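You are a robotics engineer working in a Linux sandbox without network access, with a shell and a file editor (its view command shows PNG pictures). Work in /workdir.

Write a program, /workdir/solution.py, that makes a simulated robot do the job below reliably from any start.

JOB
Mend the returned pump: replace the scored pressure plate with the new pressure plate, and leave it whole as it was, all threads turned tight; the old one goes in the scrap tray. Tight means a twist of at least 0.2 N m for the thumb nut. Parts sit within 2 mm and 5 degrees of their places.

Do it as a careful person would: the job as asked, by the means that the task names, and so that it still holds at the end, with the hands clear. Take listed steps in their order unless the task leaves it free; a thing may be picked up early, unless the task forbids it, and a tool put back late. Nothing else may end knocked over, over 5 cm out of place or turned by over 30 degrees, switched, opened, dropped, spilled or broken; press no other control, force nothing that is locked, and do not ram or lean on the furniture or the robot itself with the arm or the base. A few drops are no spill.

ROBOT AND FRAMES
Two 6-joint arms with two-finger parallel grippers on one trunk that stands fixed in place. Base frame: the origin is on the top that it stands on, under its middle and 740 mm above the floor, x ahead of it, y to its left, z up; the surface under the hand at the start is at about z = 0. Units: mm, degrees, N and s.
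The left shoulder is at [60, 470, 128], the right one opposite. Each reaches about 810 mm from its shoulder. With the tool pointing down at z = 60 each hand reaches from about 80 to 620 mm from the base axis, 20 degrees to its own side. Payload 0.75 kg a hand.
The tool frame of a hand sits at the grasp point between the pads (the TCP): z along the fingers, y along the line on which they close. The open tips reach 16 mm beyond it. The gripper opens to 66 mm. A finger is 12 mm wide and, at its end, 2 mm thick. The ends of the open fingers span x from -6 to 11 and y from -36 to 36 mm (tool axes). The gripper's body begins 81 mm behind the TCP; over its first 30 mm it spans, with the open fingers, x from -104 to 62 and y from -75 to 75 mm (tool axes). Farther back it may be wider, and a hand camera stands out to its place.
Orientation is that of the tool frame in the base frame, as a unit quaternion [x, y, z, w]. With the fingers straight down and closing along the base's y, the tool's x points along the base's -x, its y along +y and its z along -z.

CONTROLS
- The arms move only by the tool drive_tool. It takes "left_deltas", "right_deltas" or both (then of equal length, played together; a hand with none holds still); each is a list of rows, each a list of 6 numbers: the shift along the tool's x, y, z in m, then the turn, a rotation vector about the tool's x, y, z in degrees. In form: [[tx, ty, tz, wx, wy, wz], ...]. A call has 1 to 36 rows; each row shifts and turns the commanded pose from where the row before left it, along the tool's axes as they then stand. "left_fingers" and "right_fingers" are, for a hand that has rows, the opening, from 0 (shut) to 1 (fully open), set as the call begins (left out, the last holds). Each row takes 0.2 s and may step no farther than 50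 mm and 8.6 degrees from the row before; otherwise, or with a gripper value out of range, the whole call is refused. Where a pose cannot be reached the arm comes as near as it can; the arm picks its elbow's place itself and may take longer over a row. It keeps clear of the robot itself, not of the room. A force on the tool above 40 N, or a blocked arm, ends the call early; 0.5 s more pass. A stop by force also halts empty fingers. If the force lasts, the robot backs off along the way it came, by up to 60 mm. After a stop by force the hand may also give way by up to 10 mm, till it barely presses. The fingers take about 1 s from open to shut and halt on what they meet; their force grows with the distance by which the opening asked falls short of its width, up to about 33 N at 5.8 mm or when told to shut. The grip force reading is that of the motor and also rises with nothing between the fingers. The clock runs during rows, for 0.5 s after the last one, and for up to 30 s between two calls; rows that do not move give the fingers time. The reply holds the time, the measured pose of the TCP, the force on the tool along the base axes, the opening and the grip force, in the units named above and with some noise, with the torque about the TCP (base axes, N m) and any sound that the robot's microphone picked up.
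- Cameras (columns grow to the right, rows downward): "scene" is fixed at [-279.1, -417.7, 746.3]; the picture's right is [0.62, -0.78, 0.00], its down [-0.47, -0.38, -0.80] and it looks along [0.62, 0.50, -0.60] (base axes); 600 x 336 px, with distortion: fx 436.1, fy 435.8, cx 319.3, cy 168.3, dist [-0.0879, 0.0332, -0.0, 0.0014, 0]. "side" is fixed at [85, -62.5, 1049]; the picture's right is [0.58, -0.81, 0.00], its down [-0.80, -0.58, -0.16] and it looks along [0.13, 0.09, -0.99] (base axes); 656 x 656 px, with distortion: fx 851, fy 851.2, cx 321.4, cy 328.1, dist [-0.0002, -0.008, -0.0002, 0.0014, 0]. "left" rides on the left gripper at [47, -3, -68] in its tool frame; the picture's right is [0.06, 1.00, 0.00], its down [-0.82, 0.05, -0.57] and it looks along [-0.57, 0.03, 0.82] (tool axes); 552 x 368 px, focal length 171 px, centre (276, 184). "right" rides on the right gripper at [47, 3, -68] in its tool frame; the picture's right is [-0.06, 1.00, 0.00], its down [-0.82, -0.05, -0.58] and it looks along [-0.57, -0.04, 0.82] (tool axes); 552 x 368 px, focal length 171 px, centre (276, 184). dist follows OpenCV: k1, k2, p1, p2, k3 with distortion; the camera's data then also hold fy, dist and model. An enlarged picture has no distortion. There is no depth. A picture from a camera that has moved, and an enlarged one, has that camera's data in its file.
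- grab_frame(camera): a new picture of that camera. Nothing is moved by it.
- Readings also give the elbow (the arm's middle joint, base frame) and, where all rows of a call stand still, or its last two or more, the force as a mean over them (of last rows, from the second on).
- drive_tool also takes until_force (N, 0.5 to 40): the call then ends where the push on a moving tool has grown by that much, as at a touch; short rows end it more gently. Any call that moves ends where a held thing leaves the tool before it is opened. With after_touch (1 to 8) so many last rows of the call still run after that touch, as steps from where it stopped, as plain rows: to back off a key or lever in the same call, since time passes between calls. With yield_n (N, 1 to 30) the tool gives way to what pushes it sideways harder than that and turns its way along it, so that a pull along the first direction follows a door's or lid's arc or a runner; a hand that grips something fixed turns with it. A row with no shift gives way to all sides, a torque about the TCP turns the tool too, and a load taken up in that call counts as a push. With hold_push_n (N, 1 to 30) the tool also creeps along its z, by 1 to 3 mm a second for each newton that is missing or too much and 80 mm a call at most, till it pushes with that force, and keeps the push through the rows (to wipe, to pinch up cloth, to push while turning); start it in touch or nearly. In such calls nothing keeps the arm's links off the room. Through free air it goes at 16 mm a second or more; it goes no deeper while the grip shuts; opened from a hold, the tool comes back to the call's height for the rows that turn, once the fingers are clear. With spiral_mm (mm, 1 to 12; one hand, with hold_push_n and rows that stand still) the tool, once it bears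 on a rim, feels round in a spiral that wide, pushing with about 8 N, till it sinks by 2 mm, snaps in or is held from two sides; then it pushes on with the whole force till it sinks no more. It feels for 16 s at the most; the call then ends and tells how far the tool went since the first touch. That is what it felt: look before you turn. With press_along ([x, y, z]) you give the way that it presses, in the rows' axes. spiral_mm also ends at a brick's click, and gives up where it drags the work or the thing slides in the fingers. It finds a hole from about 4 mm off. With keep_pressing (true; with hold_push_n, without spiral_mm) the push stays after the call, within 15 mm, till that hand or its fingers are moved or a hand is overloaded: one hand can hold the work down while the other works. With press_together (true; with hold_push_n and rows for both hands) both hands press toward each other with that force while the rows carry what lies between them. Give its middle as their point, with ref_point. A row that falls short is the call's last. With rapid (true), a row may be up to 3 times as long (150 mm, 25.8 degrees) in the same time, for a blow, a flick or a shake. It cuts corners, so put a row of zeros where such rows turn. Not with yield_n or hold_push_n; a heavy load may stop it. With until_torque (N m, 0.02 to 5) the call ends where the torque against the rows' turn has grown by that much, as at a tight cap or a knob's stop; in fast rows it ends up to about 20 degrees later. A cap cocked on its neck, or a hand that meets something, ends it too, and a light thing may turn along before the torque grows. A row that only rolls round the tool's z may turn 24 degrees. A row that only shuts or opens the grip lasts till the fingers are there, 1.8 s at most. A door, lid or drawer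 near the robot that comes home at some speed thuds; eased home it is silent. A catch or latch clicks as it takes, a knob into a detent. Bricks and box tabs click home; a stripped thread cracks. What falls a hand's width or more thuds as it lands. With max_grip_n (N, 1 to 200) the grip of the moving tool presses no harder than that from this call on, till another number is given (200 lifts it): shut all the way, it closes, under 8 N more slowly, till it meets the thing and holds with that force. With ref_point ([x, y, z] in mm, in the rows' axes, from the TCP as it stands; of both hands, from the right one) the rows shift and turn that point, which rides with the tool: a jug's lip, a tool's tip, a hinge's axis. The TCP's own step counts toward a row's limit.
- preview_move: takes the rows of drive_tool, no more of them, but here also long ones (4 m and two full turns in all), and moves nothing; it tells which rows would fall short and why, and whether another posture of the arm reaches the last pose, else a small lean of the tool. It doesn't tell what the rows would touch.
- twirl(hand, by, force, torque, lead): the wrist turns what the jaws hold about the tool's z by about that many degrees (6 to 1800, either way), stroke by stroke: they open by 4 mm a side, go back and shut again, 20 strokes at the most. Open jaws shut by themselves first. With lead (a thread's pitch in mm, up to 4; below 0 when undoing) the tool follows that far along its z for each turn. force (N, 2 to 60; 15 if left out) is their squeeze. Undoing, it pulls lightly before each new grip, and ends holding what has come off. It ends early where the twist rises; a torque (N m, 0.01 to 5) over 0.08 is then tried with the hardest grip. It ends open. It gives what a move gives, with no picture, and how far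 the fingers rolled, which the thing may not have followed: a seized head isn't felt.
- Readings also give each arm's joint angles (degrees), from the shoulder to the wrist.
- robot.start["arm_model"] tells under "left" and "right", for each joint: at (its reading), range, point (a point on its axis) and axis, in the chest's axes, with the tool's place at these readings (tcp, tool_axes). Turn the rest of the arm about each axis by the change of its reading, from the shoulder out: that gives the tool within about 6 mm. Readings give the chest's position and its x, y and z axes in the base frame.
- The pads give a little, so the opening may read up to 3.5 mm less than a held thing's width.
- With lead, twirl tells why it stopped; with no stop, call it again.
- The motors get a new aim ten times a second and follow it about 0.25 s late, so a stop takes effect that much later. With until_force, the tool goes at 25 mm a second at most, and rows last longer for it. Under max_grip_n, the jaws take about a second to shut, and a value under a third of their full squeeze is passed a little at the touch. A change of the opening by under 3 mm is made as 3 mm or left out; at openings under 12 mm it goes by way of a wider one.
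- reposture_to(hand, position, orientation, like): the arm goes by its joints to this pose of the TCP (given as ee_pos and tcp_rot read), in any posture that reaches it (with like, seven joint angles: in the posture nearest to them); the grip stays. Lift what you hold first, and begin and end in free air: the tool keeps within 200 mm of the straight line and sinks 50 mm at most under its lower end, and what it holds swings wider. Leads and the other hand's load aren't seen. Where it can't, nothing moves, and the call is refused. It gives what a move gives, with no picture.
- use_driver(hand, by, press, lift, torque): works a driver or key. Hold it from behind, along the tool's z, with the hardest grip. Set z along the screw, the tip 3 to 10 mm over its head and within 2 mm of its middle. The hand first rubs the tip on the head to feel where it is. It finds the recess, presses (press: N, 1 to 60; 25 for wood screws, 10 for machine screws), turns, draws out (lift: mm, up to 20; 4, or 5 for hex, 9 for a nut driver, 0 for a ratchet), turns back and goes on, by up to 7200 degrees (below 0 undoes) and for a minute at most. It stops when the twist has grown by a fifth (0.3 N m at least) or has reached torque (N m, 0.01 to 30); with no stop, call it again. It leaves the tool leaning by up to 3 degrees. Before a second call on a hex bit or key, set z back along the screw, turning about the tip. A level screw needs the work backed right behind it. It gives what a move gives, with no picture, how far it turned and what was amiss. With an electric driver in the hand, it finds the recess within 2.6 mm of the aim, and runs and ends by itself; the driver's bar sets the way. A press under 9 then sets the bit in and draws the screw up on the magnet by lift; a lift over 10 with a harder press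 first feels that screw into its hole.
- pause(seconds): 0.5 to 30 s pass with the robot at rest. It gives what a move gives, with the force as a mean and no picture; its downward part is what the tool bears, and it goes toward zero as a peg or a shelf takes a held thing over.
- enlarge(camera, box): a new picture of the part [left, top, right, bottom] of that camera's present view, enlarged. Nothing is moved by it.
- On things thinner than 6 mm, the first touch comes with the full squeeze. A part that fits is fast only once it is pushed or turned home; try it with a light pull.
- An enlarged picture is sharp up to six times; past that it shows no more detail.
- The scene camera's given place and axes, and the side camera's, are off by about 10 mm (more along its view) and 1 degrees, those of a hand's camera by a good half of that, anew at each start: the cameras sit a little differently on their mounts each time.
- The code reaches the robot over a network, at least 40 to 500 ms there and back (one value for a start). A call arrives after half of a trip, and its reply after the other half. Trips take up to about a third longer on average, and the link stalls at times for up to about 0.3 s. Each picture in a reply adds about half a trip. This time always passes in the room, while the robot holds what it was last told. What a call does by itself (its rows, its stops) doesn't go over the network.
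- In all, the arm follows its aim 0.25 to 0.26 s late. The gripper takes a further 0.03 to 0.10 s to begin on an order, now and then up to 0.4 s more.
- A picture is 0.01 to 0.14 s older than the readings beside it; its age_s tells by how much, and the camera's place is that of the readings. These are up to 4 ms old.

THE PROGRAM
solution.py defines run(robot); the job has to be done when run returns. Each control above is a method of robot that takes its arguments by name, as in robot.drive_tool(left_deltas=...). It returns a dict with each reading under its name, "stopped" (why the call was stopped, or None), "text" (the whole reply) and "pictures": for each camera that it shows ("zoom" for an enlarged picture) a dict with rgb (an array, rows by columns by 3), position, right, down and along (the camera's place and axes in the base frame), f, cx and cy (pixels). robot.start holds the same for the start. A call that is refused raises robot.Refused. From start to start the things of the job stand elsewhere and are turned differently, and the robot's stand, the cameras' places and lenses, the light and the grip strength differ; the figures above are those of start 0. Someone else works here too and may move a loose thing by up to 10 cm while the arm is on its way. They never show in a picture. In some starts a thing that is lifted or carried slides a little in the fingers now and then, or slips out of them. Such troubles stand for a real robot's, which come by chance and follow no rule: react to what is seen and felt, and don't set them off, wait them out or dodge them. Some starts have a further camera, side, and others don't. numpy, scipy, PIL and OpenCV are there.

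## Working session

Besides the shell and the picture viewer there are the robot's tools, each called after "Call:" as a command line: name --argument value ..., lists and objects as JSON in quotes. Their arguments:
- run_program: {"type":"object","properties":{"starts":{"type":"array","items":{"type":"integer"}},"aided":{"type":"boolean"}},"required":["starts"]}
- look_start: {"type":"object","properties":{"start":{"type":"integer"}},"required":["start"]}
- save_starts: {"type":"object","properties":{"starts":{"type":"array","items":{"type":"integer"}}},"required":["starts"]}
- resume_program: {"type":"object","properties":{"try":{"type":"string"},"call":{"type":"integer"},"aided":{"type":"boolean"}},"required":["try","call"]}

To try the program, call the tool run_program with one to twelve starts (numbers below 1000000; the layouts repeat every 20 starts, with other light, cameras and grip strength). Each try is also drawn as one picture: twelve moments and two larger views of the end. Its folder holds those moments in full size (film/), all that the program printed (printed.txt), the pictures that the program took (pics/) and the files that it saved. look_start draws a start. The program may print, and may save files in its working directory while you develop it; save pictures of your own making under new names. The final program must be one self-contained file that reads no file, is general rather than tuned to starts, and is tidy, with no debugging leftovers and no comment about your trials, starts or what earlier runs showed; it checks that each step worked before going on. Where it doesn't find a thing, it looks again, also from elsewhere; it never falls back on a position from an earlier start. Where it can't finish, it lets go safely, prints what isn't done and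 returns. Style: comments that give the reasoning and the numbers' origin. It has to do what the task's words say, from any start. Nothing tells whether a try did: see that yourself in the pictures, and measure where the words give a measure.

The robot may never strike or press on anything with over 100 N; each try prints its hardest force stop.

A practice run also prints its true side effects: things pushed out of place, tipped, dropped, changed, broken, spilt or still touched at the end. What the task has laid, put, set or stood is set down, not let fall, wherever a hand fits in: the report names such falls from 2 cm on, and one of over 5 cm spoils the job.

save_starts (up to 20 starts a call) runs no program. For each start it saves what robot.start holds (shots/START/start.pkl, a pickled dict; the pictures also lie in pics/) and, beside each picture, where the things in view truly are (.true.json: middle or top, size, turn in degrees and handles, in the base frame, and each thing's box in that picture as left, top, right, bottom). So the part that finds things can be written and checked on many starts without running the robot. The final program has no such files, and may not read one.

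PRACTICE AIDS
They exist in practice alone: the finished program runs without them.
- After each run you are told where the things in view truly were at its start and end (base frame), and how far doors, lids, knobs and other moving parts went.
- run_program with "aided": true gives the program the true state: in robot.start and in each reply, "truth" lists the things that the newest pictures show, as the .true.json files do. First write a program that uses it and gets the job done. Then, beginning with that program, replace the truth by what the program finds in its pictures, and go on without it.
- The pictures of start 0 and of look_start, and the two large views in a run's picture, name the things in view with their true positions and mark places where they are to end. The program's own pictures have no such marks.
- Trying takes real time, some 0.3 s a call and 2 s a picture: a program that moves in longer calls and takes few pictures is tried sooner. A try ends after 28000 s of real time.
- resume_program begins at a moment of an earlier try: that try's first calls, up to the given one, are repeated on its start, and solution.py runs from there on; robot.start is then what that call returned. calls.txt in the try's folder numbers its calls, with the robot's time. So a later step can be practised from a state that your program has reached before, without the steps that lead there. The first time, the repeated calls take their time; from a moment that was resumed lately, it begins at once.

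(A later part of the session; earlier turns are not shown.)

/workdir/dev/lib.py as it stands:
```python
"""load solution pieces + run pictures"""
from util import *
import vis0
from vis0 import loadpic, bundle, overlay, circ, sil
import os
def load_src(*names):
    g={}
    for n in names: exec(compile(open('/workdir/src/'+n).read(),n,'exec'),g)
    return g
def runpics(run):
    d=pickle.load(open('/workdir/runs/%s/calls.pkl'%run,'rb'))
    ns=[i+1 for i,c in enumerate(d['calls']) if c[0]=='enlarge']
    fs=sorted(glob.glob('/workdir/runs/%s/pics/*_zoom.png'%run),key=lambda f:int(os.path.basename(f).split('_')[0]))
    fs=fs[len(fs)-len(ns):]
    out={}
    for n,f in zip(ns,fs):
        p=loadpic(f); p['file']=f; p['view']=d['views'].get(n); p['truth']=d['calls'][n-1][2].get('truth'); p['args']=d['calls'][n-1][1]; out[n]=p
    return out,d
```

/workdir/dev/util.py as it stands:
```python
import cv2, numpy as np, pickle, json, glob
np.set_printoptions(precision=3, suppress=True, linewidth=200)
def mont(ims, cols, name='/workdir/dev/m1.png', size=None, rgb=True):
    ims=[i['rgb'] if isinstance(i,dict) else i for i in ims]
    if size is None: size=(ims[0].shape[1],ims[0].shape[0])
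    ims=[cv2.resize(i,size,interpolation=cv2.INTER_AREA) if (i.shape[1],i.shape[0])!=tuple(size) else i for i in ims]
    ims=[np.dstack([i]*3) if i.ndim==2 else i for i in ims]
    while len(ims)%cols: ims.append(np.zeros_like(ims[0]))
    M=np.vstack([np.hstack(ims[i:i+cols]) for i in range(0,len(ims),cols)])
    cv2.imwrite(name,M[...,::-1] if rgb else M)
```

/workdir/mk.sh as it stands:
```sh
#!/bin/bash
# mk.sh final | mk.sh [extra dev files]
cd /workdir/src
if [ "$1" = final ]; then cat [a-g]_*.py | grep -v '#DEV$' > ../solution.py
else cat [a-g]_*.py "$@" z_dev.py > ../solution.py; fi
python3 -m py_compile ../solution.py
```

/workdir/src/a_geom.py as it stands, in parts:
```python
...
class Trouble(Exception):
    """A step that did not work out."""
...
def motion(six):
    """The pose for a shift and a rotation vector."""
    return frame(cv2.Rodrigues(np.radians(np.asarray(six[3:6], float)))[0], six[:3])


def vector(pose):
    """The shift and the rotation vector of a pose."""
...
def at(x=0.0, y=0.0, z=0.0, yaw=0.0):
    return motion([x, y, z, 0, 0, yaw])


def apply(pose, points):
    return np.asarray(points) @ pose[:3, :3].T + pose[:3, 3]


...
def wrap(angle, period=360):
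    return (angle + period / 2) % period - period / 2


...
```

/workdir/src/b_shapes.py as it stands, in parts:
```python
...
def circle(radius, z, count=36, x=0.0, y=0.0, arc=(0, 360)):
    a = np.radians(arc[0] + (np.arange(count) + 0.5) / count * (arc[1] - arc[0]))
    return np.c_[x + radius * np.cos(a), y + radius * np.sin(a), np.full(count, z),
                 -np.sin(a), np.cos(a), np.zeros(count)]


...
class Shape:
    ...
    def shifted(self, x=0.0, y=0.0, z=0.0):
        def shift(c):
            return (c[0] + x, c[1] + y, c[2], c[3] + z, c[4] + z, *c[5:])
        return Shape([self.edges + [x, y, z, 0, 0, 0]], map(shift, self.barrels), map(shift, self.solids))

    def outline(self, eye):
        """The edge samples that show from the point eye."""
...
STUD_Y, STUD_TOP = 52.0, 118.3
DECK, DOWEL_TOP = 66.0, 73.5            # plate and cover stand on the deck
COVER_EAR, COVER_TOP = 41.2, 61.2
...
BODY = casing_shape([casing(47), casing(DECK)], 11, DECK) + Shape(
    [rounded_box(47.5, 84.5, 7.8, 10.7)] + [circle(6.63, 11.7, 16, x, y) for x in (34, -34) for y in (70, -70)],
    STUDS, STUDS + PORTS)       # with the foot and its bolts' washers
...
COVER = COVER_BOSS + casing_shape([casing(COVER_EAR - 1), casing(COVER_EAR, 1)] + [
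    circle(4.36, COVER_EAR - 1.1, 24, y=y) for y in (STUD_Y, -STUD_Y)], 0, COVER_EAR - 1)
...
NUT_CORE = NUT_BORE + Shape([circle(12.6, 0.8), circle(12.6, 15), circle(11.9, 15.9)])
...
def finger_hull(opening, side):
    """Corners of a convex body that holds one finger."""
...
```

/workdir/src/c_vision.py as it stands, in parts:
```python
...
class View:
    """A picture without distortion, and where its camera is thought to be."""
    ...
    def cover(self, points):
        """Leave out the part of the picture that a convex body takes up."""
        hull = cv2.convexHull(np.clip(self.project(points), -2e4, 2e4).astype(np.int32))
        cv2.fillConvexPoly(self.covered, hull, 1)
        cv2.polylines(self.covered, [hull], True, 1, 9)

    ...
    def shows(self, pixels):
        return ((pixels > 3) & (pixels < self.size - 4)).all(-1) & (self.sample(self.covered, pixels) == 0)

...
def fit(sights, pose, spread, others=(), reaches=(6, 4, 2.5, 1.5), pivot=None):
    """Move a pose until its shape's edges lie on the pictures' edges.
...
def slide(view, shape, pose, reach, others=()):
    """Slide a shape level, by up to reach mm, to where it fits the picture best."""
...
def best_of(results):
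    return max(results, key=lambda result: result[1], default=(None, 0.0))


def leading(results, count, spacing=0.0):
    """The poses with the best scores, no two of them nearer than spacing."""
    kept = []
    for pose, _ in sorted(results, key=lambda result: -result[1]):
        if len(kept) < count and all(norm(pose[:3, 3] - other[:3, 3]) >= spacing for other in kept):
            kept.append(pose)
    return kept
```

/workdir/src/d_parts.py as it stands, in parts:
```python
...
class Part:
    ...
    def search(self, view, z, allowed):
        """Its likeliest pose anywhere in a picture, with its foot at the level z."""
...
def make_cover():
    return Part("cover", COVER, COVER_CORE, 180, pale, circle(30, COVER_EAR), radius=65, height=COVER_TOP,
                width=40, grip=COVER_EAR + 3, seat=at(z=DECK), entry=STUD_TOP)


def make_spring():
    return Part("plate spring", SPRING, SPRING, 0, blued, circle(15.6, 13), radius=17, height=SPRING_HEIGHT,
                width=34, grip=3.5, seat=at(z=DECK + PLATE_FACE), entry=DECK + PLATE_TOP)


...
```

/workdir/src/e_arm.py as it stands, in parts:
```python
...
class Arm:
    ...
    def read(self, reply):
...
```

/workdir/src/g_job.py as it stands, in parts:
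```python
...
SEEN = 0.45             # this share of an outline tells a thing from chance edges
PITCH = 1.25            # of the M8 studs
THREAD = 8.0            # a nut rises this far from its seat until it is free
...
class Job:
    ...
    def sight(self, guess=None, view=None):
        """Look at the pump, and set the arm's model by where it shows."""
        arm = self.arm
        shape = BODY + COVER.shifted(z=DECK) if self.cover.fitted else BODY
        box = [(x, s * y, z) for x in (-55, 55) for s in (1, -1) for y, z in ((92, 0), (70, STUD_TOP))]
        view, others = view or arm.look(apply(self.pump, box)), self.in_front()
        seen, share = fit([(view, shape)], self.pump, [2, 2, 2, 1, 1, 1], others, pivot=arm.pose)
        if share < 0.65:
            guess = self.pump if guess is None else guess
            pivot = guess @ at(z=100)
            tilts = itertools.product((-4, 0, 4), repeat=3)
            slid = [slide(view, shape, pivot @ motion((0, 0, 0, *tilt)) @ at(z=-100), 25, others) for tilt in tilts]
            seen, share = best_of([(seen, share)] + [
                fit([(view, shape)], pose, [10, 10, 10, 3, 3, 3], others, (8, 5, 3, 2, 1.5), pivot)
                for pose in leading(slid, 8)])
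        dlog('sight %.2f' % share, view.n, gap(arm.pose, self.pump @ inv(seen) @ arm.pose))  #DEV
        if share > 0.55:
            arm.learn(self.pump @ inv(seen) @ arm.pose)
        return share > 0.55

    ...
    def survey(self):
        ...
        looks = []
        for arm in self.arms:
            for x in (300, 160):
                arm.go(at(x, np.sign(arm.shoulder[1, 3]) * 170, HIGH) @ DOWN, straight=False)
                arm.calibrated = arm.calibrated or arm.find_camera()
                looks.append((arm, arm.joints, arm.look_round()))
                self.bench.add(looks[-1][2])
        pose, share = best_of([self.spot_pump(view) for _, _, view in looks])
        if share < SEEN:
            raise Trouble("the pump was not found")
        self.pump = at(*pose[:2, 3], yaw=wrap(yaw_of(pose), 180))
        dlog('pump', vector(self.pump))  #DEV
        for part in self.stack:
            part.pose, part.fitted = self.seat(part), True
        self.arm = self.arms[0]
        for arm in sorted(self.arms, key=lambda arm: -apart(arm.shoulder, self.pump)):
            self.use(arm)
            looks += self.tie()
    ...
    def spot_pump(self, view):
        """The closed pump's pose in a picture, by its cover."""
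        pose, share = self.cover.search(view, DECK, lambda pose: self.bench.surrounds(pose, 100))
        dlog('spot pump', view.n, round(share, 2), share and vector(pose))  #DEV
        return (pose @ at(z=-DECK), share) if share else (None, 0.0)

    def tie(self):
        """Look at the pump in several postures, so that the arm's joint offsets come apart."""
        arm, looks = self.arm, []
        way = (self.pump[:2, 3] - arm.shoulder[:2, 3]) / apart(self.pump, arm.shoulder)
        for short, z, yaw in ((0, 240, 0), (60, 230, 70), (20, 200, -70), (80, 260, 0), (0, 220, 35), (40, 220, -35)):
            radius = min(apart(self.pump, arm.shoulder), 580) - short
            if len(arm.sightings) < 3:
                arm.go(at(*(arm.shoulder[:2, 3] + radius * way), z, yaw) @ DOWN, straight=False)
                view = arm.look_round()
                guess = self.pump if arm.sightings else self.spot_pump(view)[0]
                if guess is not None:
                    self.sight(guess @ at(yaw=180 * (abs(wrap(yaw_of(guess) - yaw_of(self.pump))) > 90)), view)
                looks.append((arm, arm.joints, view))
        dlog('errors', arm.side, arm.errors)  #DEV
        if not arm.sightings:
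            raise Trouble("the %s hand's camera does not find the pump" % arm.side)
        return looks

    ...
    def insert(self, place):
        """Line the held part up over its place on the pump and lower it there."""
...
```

```bash
cd /workdir/dev && cat t_loc.py | head -30; cat > sv.py <<'E'
"""common: exec solution pieces; rebuild views of a run"""
import sys; sys.path.insert(0,'/workdir/dev')
from lib import *
import time
for _f in sorted(glob.glob('/workdir/src/[a-g]_*.py')):
    exec(compile(''.join(l if not l.rstrip().endswith('#DEV') else '\n' for l in open(_f)),_f,'exec'),globals())
np.set_printoptions(precision=1, suppress=True, linewidth=200)
def mkview(p):
    v=p['view']; w=View(p,v['camera'].copy(),v['white'])
    for s in (1,-1): w.cover(apply(v['pose'],finger_hull(v['opening'],s)))
    return w
def draw(view,items,k=1):
    im=cv2.resize(view.rgb,None,fx=k,fy=k,interpolation=cv2.INTER_CUBIC).copy()
    for it,c in zip(items,[(255,0,0),(0,200,0),(0,0,255),(255,0,255),(255,160,0)]*3):
        if it[1] is None: continue
        _,px,_=view.outline(*it)
        for u,v in px[view.shows(px)]: cv2.circle(im,(int(((u+.5)*k-.5)*16),int(((v+.5)*k-.5)*16)),14,c,-1,cv2.LINE_AA,4)
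    return im
def label(im,t):
    im=im.copy(); cv2.putText(im,str(t),(5,20),0,0.6,(0,0,0),3); cv2.putText(im,str(t),(5,20),0,0.6,(255,255,0),1); return im
E
python3 - <<'E'
from sv import *
P,d=runpics('010_start0')
ims=[label(p['rgb'],n) for n,p in P.items() if p['view']]
m=cv2.imread('/workdir/runs/010_start0/map.png')[...,::-1]
print(ims[0].shape)
mont(ims+[m],3,size=(520,347))
E
```

```text
from lib import *
import time
G={}; exec(open('/workdir/solution.py').read(),G); globals().update({k:v for k,v in G.items() if k[0]!='_'})
def mkview(p,white=None):
    v=View(p,p['view']['camera'],p['view'].get('white',white))
    for s in (1,-1): v.cover(apply(p['view']['pose'],finger_hull(p['view']['opening'],s)))
    return v
if __name__=='__main__':
    P,d=runpics('009_start2'); W=np.array([190,198,190.])
    for part,c,ns,hs in ((make_ring(),(385,250,0),(39,41,43),(25,30)),(make_spring(),(315,231,0),(91,93,95),(69,74)),(make_plate('o',burnt),(205,89,0),(142,144,146),(127,132)),(make_ring(),(315,100,89.2),(12,21),()),(make_spring(),(315,100,75),(45,49,54,65),()),(make_plate('o',burnt),(315,100,66),(97,101,106,123),())):
        for n in ns:
            t=time.time(); v=mkview(P[n],W); q,sh=part.locate(v,[at(z=z)@at(*c) for z in (-3,0,3)],16,[(PLATE,at(315,100,66))] if part.radius<25 else [])
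            print(part.name,n,round(sh,2),sh and gap(at(*c),q),round(time.time()-t,1))
        for n in hs:
            t=time.time(); v=mkview(P[n],W); T=P[n]['view']['pose']; g=at(z=16+part.grip)@DOWN
            q,sh=part.locate(v,[T@at(z=10)@motion((0,0,s,0,w,0))@at(z=-10)@g for s in (-2,0,2,4,6) for w in (-8,0,8)],6,tilt=3,tries=4)
            print(' held',n,round(sh,2),sh and vector(inv(T)@q@DOWN),round(time.time()-t,1))
    v=mkview(P[129],W)
    for part in (make_ring(),make_spring(),make_nut(1),make_tray(),make_cover()):
        t=time.time(); q,sh=part.search(v,0,lambda p:True); print(part.name,sh,sh and vector(q),time.time()-t)
(368, 552, 3)
```

View /workdir/dev/m1.png

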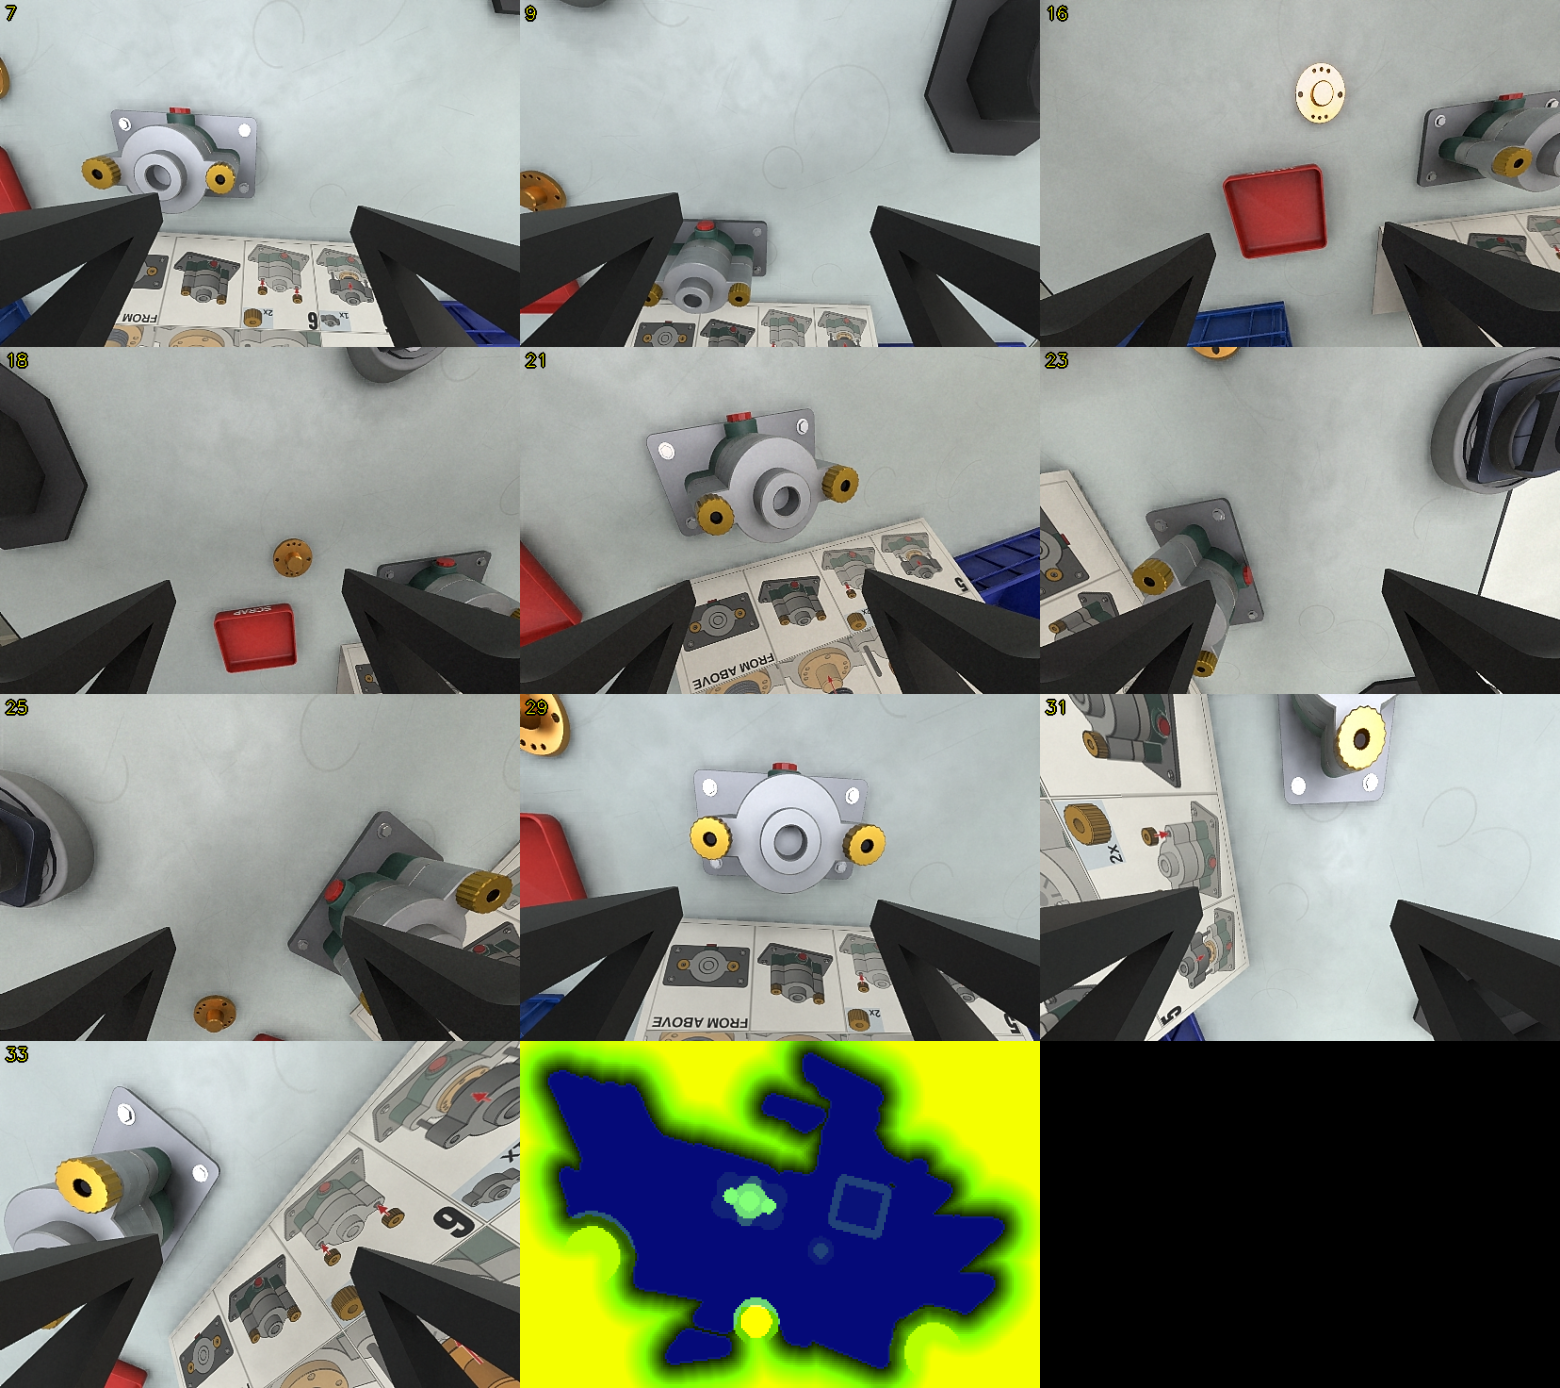

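```bash
cd /workdir/dev && cat > t_sp.py <<'E'
from sv import *
LID=COVER+NUT_CORE.shifted(0,STUD_Y,COVER_EAR)+NUT_CORE.shifted(0,-STUD_Y,COVER_EAR)
CLOSED=BODY+LID.shifted(z=DECK)
lid=dataclasses.replace(make_cover(),shape=LID,colour=brass,face=np.vstack([circle(8.5,COVER_EAR+16,12,y=y) for y in (52,-52)]))
def wide(view,shape,guess,others=()):
    pivot = guess @ at(z=100)
    tilts = itertools.product((-4, 0, 4), repeat=3)
    slid = [slide(view, shape, pivot @ motion((0, 0, 0, *tilt)) @ at(z=-100), 25, others) for tilt in tilts]
    return best_of([fit([(view, shape)], pose, [10, 10, 10, 3, 3, 3], others, (8, 5, 3, 2, 1.5), pivot) for pose in leading(slid, 8)])
if __name__=='__main__':
  for s in range(10):
    P,d=runpics('010_start%d'%s); out=[]
    ns=[n for n,p in P.items() if p['view']]
    for n in ns[:5]+ns[7:8]:
        v=mkview(P[n]); t=time.time()
        c=dataclasses.replace(make_cover(),shape=LID)
        q,sh=c.search(v,DECK,lambda p:True)
        if sh:
            q2,sh2=wide(v,CLOSED,q@at(z=-DECK))
            _,px,_=v.outline(CLOSED,q2)
            out.append('%d: %.2f %.2f vis%.2f %s'%(n,sh,sh2,v.shows(px).mean(),vector(q2)[[0,1,2,5]].round().astype(int)))
        else: out.append('%d: -'%n)
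    print(s,' | '.join(out))
E
python3 t_sp.py
```

```text
0 7: 0.69 0.71 vis0.94 [337  86   2   1] | 9: 0.78 0.78 vis0.79 [332  79  14   1] | 16: 0.22 0.21 vis1.00 [ 266 -149  -21   31] | 18: 0.23 0.19 vis1.00 [ 218 -130  -10   49] | 21: 0.70 0.72 vis1.00 [337  87  -8   3] | 29: 0.73 0.75 vis1.00 [331  83  -1   1]
1 7: 0.72 0.73 vis0.99 [330  70 -12  -3] | 9: 0.73 0.74 vis0.48 [338  58   1  -3] | 16: 0.36 0.34 vis0.90 [532 -58 -14  87] | 18: 0.29 0.28 vis1.00 [ 355 -107  -16  -47] | 21: 0.70 0.72 vis0.99 [310  30  -2   4] | 29: 0.72 0.74 vis1.00 [332  64  -4  -2]
2 7: 0.68 0.68 vis1.00 [304  82   3  -2] | 9: 0.78 0.79 vis0.67 [295  81  -2  -2] | 16: 0.25 0.25 vis0.94 [310  17  -1 -31] | 18: 0.23 0.20 vis1.00 [175 -79 -10  26] | 21: 0.70 0.73 vis1.00 [318  90  -4  -1] | 29: 0.71 0.72 vis1.00 [306  85  -1  -2]
3 7: 0.68 0.68 vis0.97 [319  63  -7   1] | 9: 0.30 0.31 vis1.00 [381 150 -18  59] | 16: 0.75 0.76 vis0.72 [298  40  -2   2] | 18: 0.39 0.34 vis0.96 [410 -76  -9 -41] | 21: 0.70 0.73 vis1.00 [314  38   0   2] | 28: 0.65 0.66 vis0.97 [317  63  -1   1]
4 7: 0.70 0.70 vis1.00 [311 141   1  -2] | 9: 0.75 0.76 vis0.97 [306 138  -2  -2] | 16: 0.26 0.22 vis1.00 [ 476 -182   -7  -76] | 18: 0.28 0.24 vis0.76 [ 460 -178   -8  -13] | 21: 0.68 0.69 vis1.00 [314 149   1   0] | 29: 0.70 0.70 vis1.00 [312 142   0  -1]
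5 7: 0.67 0.71 vis0.77 [213 111   0  -3] | 9: 0.73 0.75 vis0.98 [216 104   1  -3] | 16: 0.26 0.33 vis0.61 [469 -58   5 -32] | 18: 0.29 0.28 vis0.96 [339 -88  -1 -44] | 21: 0.68 0.70 vis1.00 [226  94  -3   0] | 29: 0.73 0.74 vis1.00 [218 106   2  -3]
6 7: 0.34 0.34 vis0.60 [450  78   5  35] | 9: 0.70 0.70 vis0.97 [160   3  -1   2] | 16: 0.32 0.27 vis0.99 [ 453 -216    8  -46] | 18: 0.70 0.68 vis0.91 [184  -1  -3  -2] | 21: 0.68 0.69 vis1.00 [175   1  -4  -2] | 29: 0.69 0.70 vis1.00 [158   3   0   2]
7 7: 0.63 0.62 vis0.91 [239 103   5  -3] | 9: 0.69 0.70 vis0.80 [238 106  -8  -3] | 16: 0.25 0.28 vis0.72 [266  38 -18  37] | 18: 0.42 0.38 vis0.54 [403 -37  -6  77] | 21: 0.70 0.73 vis0.96 [267 109   3  -1] | 29: 0.64 0.65 vis1.00 [245 106  -1  -2]
8 7: 0.74 0.74 vis1.00 [258 158   1  -1] | 9: 0.76 0.77 vis1.00 [260 160  -2  -1] | 16: 0.23 0.36 vis0.67 [490 -44  23 -62] | 18: 0.30 0.29 vis0.90 [417 -71   1 -49] | 21: 0.74 0.75 vis1.00 [265 145  -2  -2] | 29: 0.72 0.73 vis1.00 [260 158   1  -1]
9 7: 0.66 0.67 vis1.00 [319 171  -1   4] | 9: 0.73 0.72 vis1.00 [326 181   1   4] | 16: 0.27 0.25 vis0.78 [456 -72  -4 -55] | 18: 0.28 0.26 vis0.83 [421 -81 -10 -55] | 21: 0.66 0.68 vis1.00 [293 157   5  -2] | 29: 0.65 0.66 vis1.00 [319 167  -1   4]
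```

```bash
cd /workdir && python3 - <<'E'
import re
p='src/d_parts.py'; s=open(p).read()
s=s.replace('''def make_spring():''','''def make_top():
    """The cover with both nuts on it, by which the closed pump is found."""
    nuts = NUT_CORE.shifted(0, STUD_Y, COVER_EAR) + NUT_CORE.shifted(0, -STUD_Y, COVER_EAR)
    return dataclasses.replace(make_cover(), shape=COVER + nuts)


def make_spring():''')
open(p,'w').write(s)
p='src/g_job.py'; s=open(p).read()
s=s.replace("self.cover.search(view, DECK,","make_top().search(view, DECK,")
s=s.replace("if share < SEEN:\n            raise Trouble(\"the pump was not found\")","if share < PUMP_SEEN:\n            raise Trouble(\"the pump was not found\")")
s=s.replace("return (pose @ at(z=-DECK), share) if share else (None, 0.0)","return (pose @ at(z=-DECK), share) if share > PUMP_SEEN else (None, 0.0)")
s=s.replace("if share > 0.55:\n            arm.learn","if share > PUMP_SEEN:\n            arm.learn").replace("return share > 0.55","return share > PUMP_SEEN")
s=s.replace("PITCH = 1.25 ","PUMP_SEEN = 0.52\nPITCH = 1.25 ")
s=s.replace("""        for short, z, yaw in ((0, 240, 0), (60, 230, 70), (20, 200, -70), (80, 260, 0), (0, 220, 35), (40, 220, -35)):""","""        across = wrap(np.degrees(np.arctan2(way[1], way[0])) + 90, 180)     # the picture is widest this way
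        for short, z, yaw in ((0, 240, 0), (80, 230, across), (0, 210, -2 * across), (40, 260, across), (0, 220, -across)):""")
open(p,'w').write(s)
E
./mk.sh
```

```text
(no output)
```

Call:
run_program --starts '[0,6,8,13]' --aided true

```text
start 0: the program ran to its end; ended at 938 s after 590 calls; force stops 0; side effects: none; picture: runs/011_start0/film.png
truly, at the start (base frame, mm): new pressure plate middle [235.0, -118.0, 15.0], turned -7.0 degrees; pump cover middle [315.0, 100.0, 97.0], turned -90.0 degrees; thumb nut middle [315.0, 152.0, 115.0], turned -90.0 degrees; thumb nut middle [315.0, 48.0, 115.0], turned -90.0 degrees; scrap top [370.0, -190.0, 4.0], turned -90.0 degrees; leaflet middle [520.0, 170.0, 133.0], turned -92.0 degrees; scrap tray middle [370.0, -190.0, 14.0], turned -90.0 degrees
truly, at the end (base frame, mm): new pressure plate middle [315.0, 100.0, 81.0], turned 90.0 degrees; pump cover middle [315.0, 100.0, 97.0], turned -90.0 degrees; thumb nut middle [315.0, 152.0, 115.0], turned -58.0 degrees; thumb nut middle [315.0, 48.0, 115.0], turned 130.0 degrees; scored pressure plate middle [351.0, -188.0, 19.0], turned -75.0 degrees; scrap top [370.0, -190.0, 4.0], turned -90.0 degrees; scrap tray middle [370.0, -190.0, 14.0], turned -90.0 degrees
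The pump is mended.

start 6: the program ran to its end; ended at 1195 s after 948 calls; force stops 0; side effects: none; picture: runs/011_start6/film.png
truly, at the start (base frame, mm): new pressure plate middle [261.0, -124.0, 15.0], turned -8.0 degrees; pump cover middle [165.0, 0.0, 97.0], turned -90.0 degrees; thumb nut middle [165.0, 52.0, 115.0], turned -90.0 degrees; thumb nut middle [165.0, -52.0, 115.0], turned -90.0 degrees; scrap top [220.0, -290.0, 4.0], turned -90.0 degrees; leaflet middle [480.0, -58.0, 133.0], turned -105.0 degrees; scrap tray middle [220.0, -290.0, 14.0], turned -90.0 degrees; low stacking crate middle [510.0, -490.0, 55.0], turned -91.0 degrees
truly, at the end (base frame, mm): new pressure plate middle [165.0, 0.0, 81.0], turned -90.0 degrees; pump cover middle [165.0, -1.0, 97.0], turned -90.0 degrees; thumb nut middle [165.0, 52.0, 120.0], turned 59.0 degrees; thumb nut middle [165.0, -52.0, 115.0], turned -25.0 degrees; scored pressure plate middle [219.0, -289.0, 19.0], turned 178.0 degrees; scrap top [221.0, -289.0, 4.0], turned -90.0 degrees; scrap tray middle [221.0, -289.0, 14.0], turned -90.0 degrees; leaflet middle [480.0, -58.0, 133.0], turned -105.0 degrees; low stacking crate middle [510.0, -490.0, 55.0], turned -91.0 degrees
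^^^^^^^^^^^^
  File "solution.py", line 1129, in take
    self.reach_for(part, toward)
    ~~~~~~~~~~~~~~^^^^^^^^^^^^^^
  File "solution.py", line 1126, in reach_for
    raise Trouble("the fingers did not get round the %s" % part.name)
<run_path>.Trouble: the fingers did not get round the thumb nut

start 8: the program ran to its end; ended at 1465 s after 1032 calls; force stops 0; side effects: none; picture: runs/011_start8/film.png
truly, at the start (base frame, mm): new pressure plate middle [119.0, 120.0, 15.0], turned 159.0 degrees; pump cover middle [265.0, 150.0, 97.0], turned -90.0 degrees; thumb nut middle [265.0, 202.0, 115.0], turned -90.0 degrees; thumb nut middle [265.0, 98.0, 115.0], turned -90.0 degrees; scrap top [273.0, -62.0, 4.0], turned -70.0 degrees; leaflet middle [562.0, 111.0, 133.0], turned -100.0 degrees; low stacking crate middle [610.0, 640.0, 55.0], turned -90.0 degrees; low stacking crate middle [610.0, -340.0, 55.0], turned -91.0 degrees
truly, at the end (base frame, mm): new pressure plate middle [265.0, 150.0, 81.0], turned -90.0 degrees; pump cover middle [266.0, 150.0, 97.0], turned -90.0 degrees; thumb nut middle [265.0, 202.0, 120.0], turned 117.0 degrees; thumb nut middle [265.0, 98.0, 115.0], turned 145.0 degrees; scored pressure plate middle [274.0, -60.0, 19.0], turned 91.0 degrees; scrap top [274.0, -60.0, 4.0], turned -70.0 degrees; scrap tray middle [274.0, -60.0, 14.0], turned -70.0 degrees; leaflet middle [562.0, 111.0, 133.0], turned -100.0 degrees
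^^^^^^^^^^^^
  File "solution.py", line 1129, in take
    self.reach_for(part, toward)
    ~~~~~~~~~~~~~~^^^^^^^^^^^^^^
  File "solution.py", line 1126, in reach_for
    raise Trouble("the fingers did not get round the %s" % part.name)
<run_path>.Trouble: the fingers did not get round the thumb nut

start 13: the program ran to its end; ended at 1270 s after 669 calls; force stops 0; side effects: none; picture: runs/011_start13/film.png
truly, at the start (base frame, mm): new pressure plate middle [158.0, 117.0, 15.0], turned 145.0 degrees; pump cover middle [315.0, 100.0, 97.0], turned -90.0 degrees; thumb nut middle [315.0, 152.0, 115.0], turned -90.0 degrees; thumb nut middle [315.0, 48.0, 115.0], turned -90.0 degrees; scrap top [332.0, -55.0, 4.0], turned 90.0 degrees; scrap tray middle [332.0, -55.0, 14.0], turned 90.0 degrees; leaflet middle [580.0, 67.0, 133.0], turned -82.0 degrees
truly, at the end (base frame, mm): new pressure plate middle [315.0, 100.0, 81.0], turned -90.0 degrees; pump cover middle [315.0, 101.0, 97.0], turned -90.0 degrees; thumb nut middle [315.0, 152.0, 115.0], turned 37.0 degrees; thumb nut middle [315.0, 48.0, 115.0], turned -171.0 degrees; scored pressure plate middle [334.0, -56.0, 19.0], turned -75.0 degrees; scrap top [333.0, -54.0, 4.0], turned 90.0 degrees
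The pump is mended.
```

```bash
cd /workdir; L=runs/011_start0/log.txt; wc -l $L; awk '/===== thumb nut pump/{f++} f==1' $L | cut -c1-190
```

```text
390 runs/011_start0/log.txt
[435 687] ===== thumb nut pump
[436 689] travel left [195.  139.9  47.8] -77 level 140.0
[438 696] check thumb nut 438 0.81 [0.3 0.6 1.2 0.4 0.2 0.2] T:[0.8 0.5 1. ] z8 y-32 t0
[439 697]   settle 1.5 True 1 [-0.5  2.  -6.4] -> [-0.9  0.1 -0.7 -0.1  0.4  0.4]
[441 699] check thumb nut 441 0.82 [-0.2  0.1 -0.1  0.1 -0.1  0.1] T:[0.6 0.5 0.9] z8 y-32 t0
[442 700]   settle 0.7 True 1 [-0.9 -0.8 -2.1] -> [-0.2  0.3  0.   0.1 -0.  -0.1]
[445 703] measure thumb nut 445 0.84 24.8 [ 0.1 -0.3  0.2 -0.1  0.2 -0.1] [-0.4 -0.  18.4  0.2 -0.  -0.4] T:[ 1.1 -0.1  1. ] z26 y-32 t1
[445 703] travel left [333.8  26.2 150.7] 100 level 170.0
[448 716] sight 0.79 448 [ 0.2  0.2 -1.1  0.1  0.1  0.2]
[449 716] measure thumb nut 449 0.85 24.8 [-0.   0.   0.1  0.   0.  -0. ] [-0.4 -0.  18.3  0.1 -0.  -0.4] T:[0.8 0.2 0.8] z140 y144 t0
[450 717]   settle 1.5 True 1 [-1.9  1.8 -9.5] -> [-0.5 -0.7  0.7 -0.6 -0.5 -0.2]
[451 717] sight 0.79 451 [-0.2 -0.1  0.  -0.   0.  -0. ]
[452 717] measure thumb nut 452 0.83 24.8 [-0.  0. -0. -0.  0. -0.] [-0.5 -0.  18.3  0.1 -0.  -0.4] T:[0.3 0.5 0.6] z130 y144 t1
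[457 722]   settle 0.4 True 5 [-0.2 -0.6 -2.3] -> [-0.2 -0.   0.1  0.2 -0.   0.1]
[458 723]     lower 3.0 [-0.1  0.1  4.2 -0.1 -0.2 -0.1] [ 2.6 -2.9  4.6]
[459 724]     lower 3.0 [-0.   0.2  4.  -0.1 -0.1 -0.1] [-0.7  1.3  3.6]
[460 725]     lower 3.0 [ 0.5  0.1  1.4 -0.2  0.2  0. ] [ 1.6 -2.  11. ]
[461 725]     lower 1.4 [ 0.5  0.   1.4 -0.2  0.1  0. ] [ 1.9 -2.  11.5]
[463 726] measure thumb nut 463 0.85 24.8 [-0.  -0.  -0.1 -0.1  0.1 -0. ] [-0.4  0.  18.5  0.   0.1 -0.4] T:[ 0.6  0.  -0.5] z123 y144 t0
[465 733] first False -164.9 0.04 [ 2.2 -4.6  4.7]
[466 733] measure thumb nut 466 0.85 24.8 [ 0.  -0.   0.2  0.   0.1  0.1] [-0.4  0.  18.2 -0.   0.  -0.5] T:[ 0.5 -0.   0.6] z121 y179 t0
[469 738] check thumb nut 469 0.85 [ 0.5 -0.1 -0.6 -0.4  0.1 -9.8] T:[ 0.5 -0.   0.5] z121 y179 t0
[471 740]   settle 0.9 True 2 [-0.2 -0.3  2.2] -> [ 0.2 -0.7 -0.3  0.  -0.3 -0.2]
[472 744] stroke -1 6.9 False -164.9 25.1 0.05 [-0.5  1.3 -0.3]
[474 749] check thumb nut 474 0.85 [ 0.5  0.  -0.6 -0.2  0.1  3. ] T:[0.5 0.  0.3] z120 y-150 t0
[476 750]   settle 0.9 True 2 [ 0.6  0.5 -2. ] -> [ 0.3  0.4 -0.3  0.2 -0.3 -0.1]
[477 754] stroke -1 5.7 False -164.7 25.1 0.04 [ 2.6 -4.5 -0.9]
[479 759] check thumb nut 479 0.84 [ 0.6  0.1 -0.7 -0.3  0.1 -1.4] T:[0.6 0.1 0.1] z119 y-119 t0
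[481 760]   settle 0.9 True 2 [ 1.2 -1.   0.1] -> [-0.2  0.2  0.   0.1  0.  -0. ]
[482 765] stroke -1 4.6 False -164.9 24.6 -0.02 [ 1.7 -3.3  4.2]
[484 769] check thumb nut 484 0.86 [ 0.6 -0.2 -0.8 -0.2  0.2 -6.3] T:[ 0.6 -0.2 -0.2] z118 y-87 t0
[486 771]   settle 0.9 True 2 [-0.4  1.4 -0.4] -> [ 0.4 -0.7 -0.6  0.1 -0.1 -0.2]
[487 775] stroke -1 3.4 False -164.9 24.9 0.02 [ 0.7 -0.8 -0.1]
[489 779] check thumb nut 489 0.86 [ 0.5 -0.1 -0.7 -0.2  0.1  6.7] T:[ 0.5 -0.1 -0.2] z117 y-56 t0
[490 780]   settle 0.9 True 1 [ 0.2 -1.1 -1.7] -> [ 0.3 -0.7 -0.   0.1 -0.2 -0.3]
[491 785] stroke -1 2.3 False -164.6 24.9 0.04 [ 3.2 -4.7  3.4]
[493 789] check thumb nut 493 0.86 [ 0.4  0.1 -0.7 -0.2  0.1  2.1] T:[ 0.4  0.1 -0.4] z116 y-25 t0
[494 790]   settle 0.9 True 1 [ 0.7 -1.2 -0.1] -> [ 0.1  0.5 -0.2  0.4  0.  -0.5]
[495 798]   >> drive_tool {'left_fingers': 0.0, 'until_torque': 0.12} stopped in row 28 (left hand): the torque grew by the amount asked; the commanded pose is now the measured one []
[495 798] stroke -1 1.1 True -34.8 24.1 -0.11 [ 0.4 -1.4  3.4]
[496 798] tighten -36.3 -34.7 0.08
[497 799] tighten -37.8 -35.7 0.13
[498 800] tighten -39.3 -37.2 0.14
[499 801] tighten -40.8 -38.3 0.14
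[500 802] tighten -42.3 -39.8 0.18
[501 802] tighten -43.8 -41.2 0.21
[502 803] tighten -45.3 -42.7 0.21
[503 804] tighten -46.8 -44.0 0.22
[504 805] tighten -48.3 -45.3 0.23
[505 806] tighten -49.8 -46.7 0.25
[506 806] tighten -51.3 -48.0 0.27
[507 807] tighten -52.8 -49.4 0.33
[511 811] sight 0.83 511 [-0.1 -0.2  0.4  0.1  0.  -0.2]
[512 811] check thumb nut 512 0.82 [ 0.3 -0.   0.3  0.2  0.1 -5.5] T:[ 0.3 -0.1  0.5] z115 y130 t0
[512 811] sits thumb nut [ 0.3 -0.   0.3  0.2  0.1 -5.5]
```

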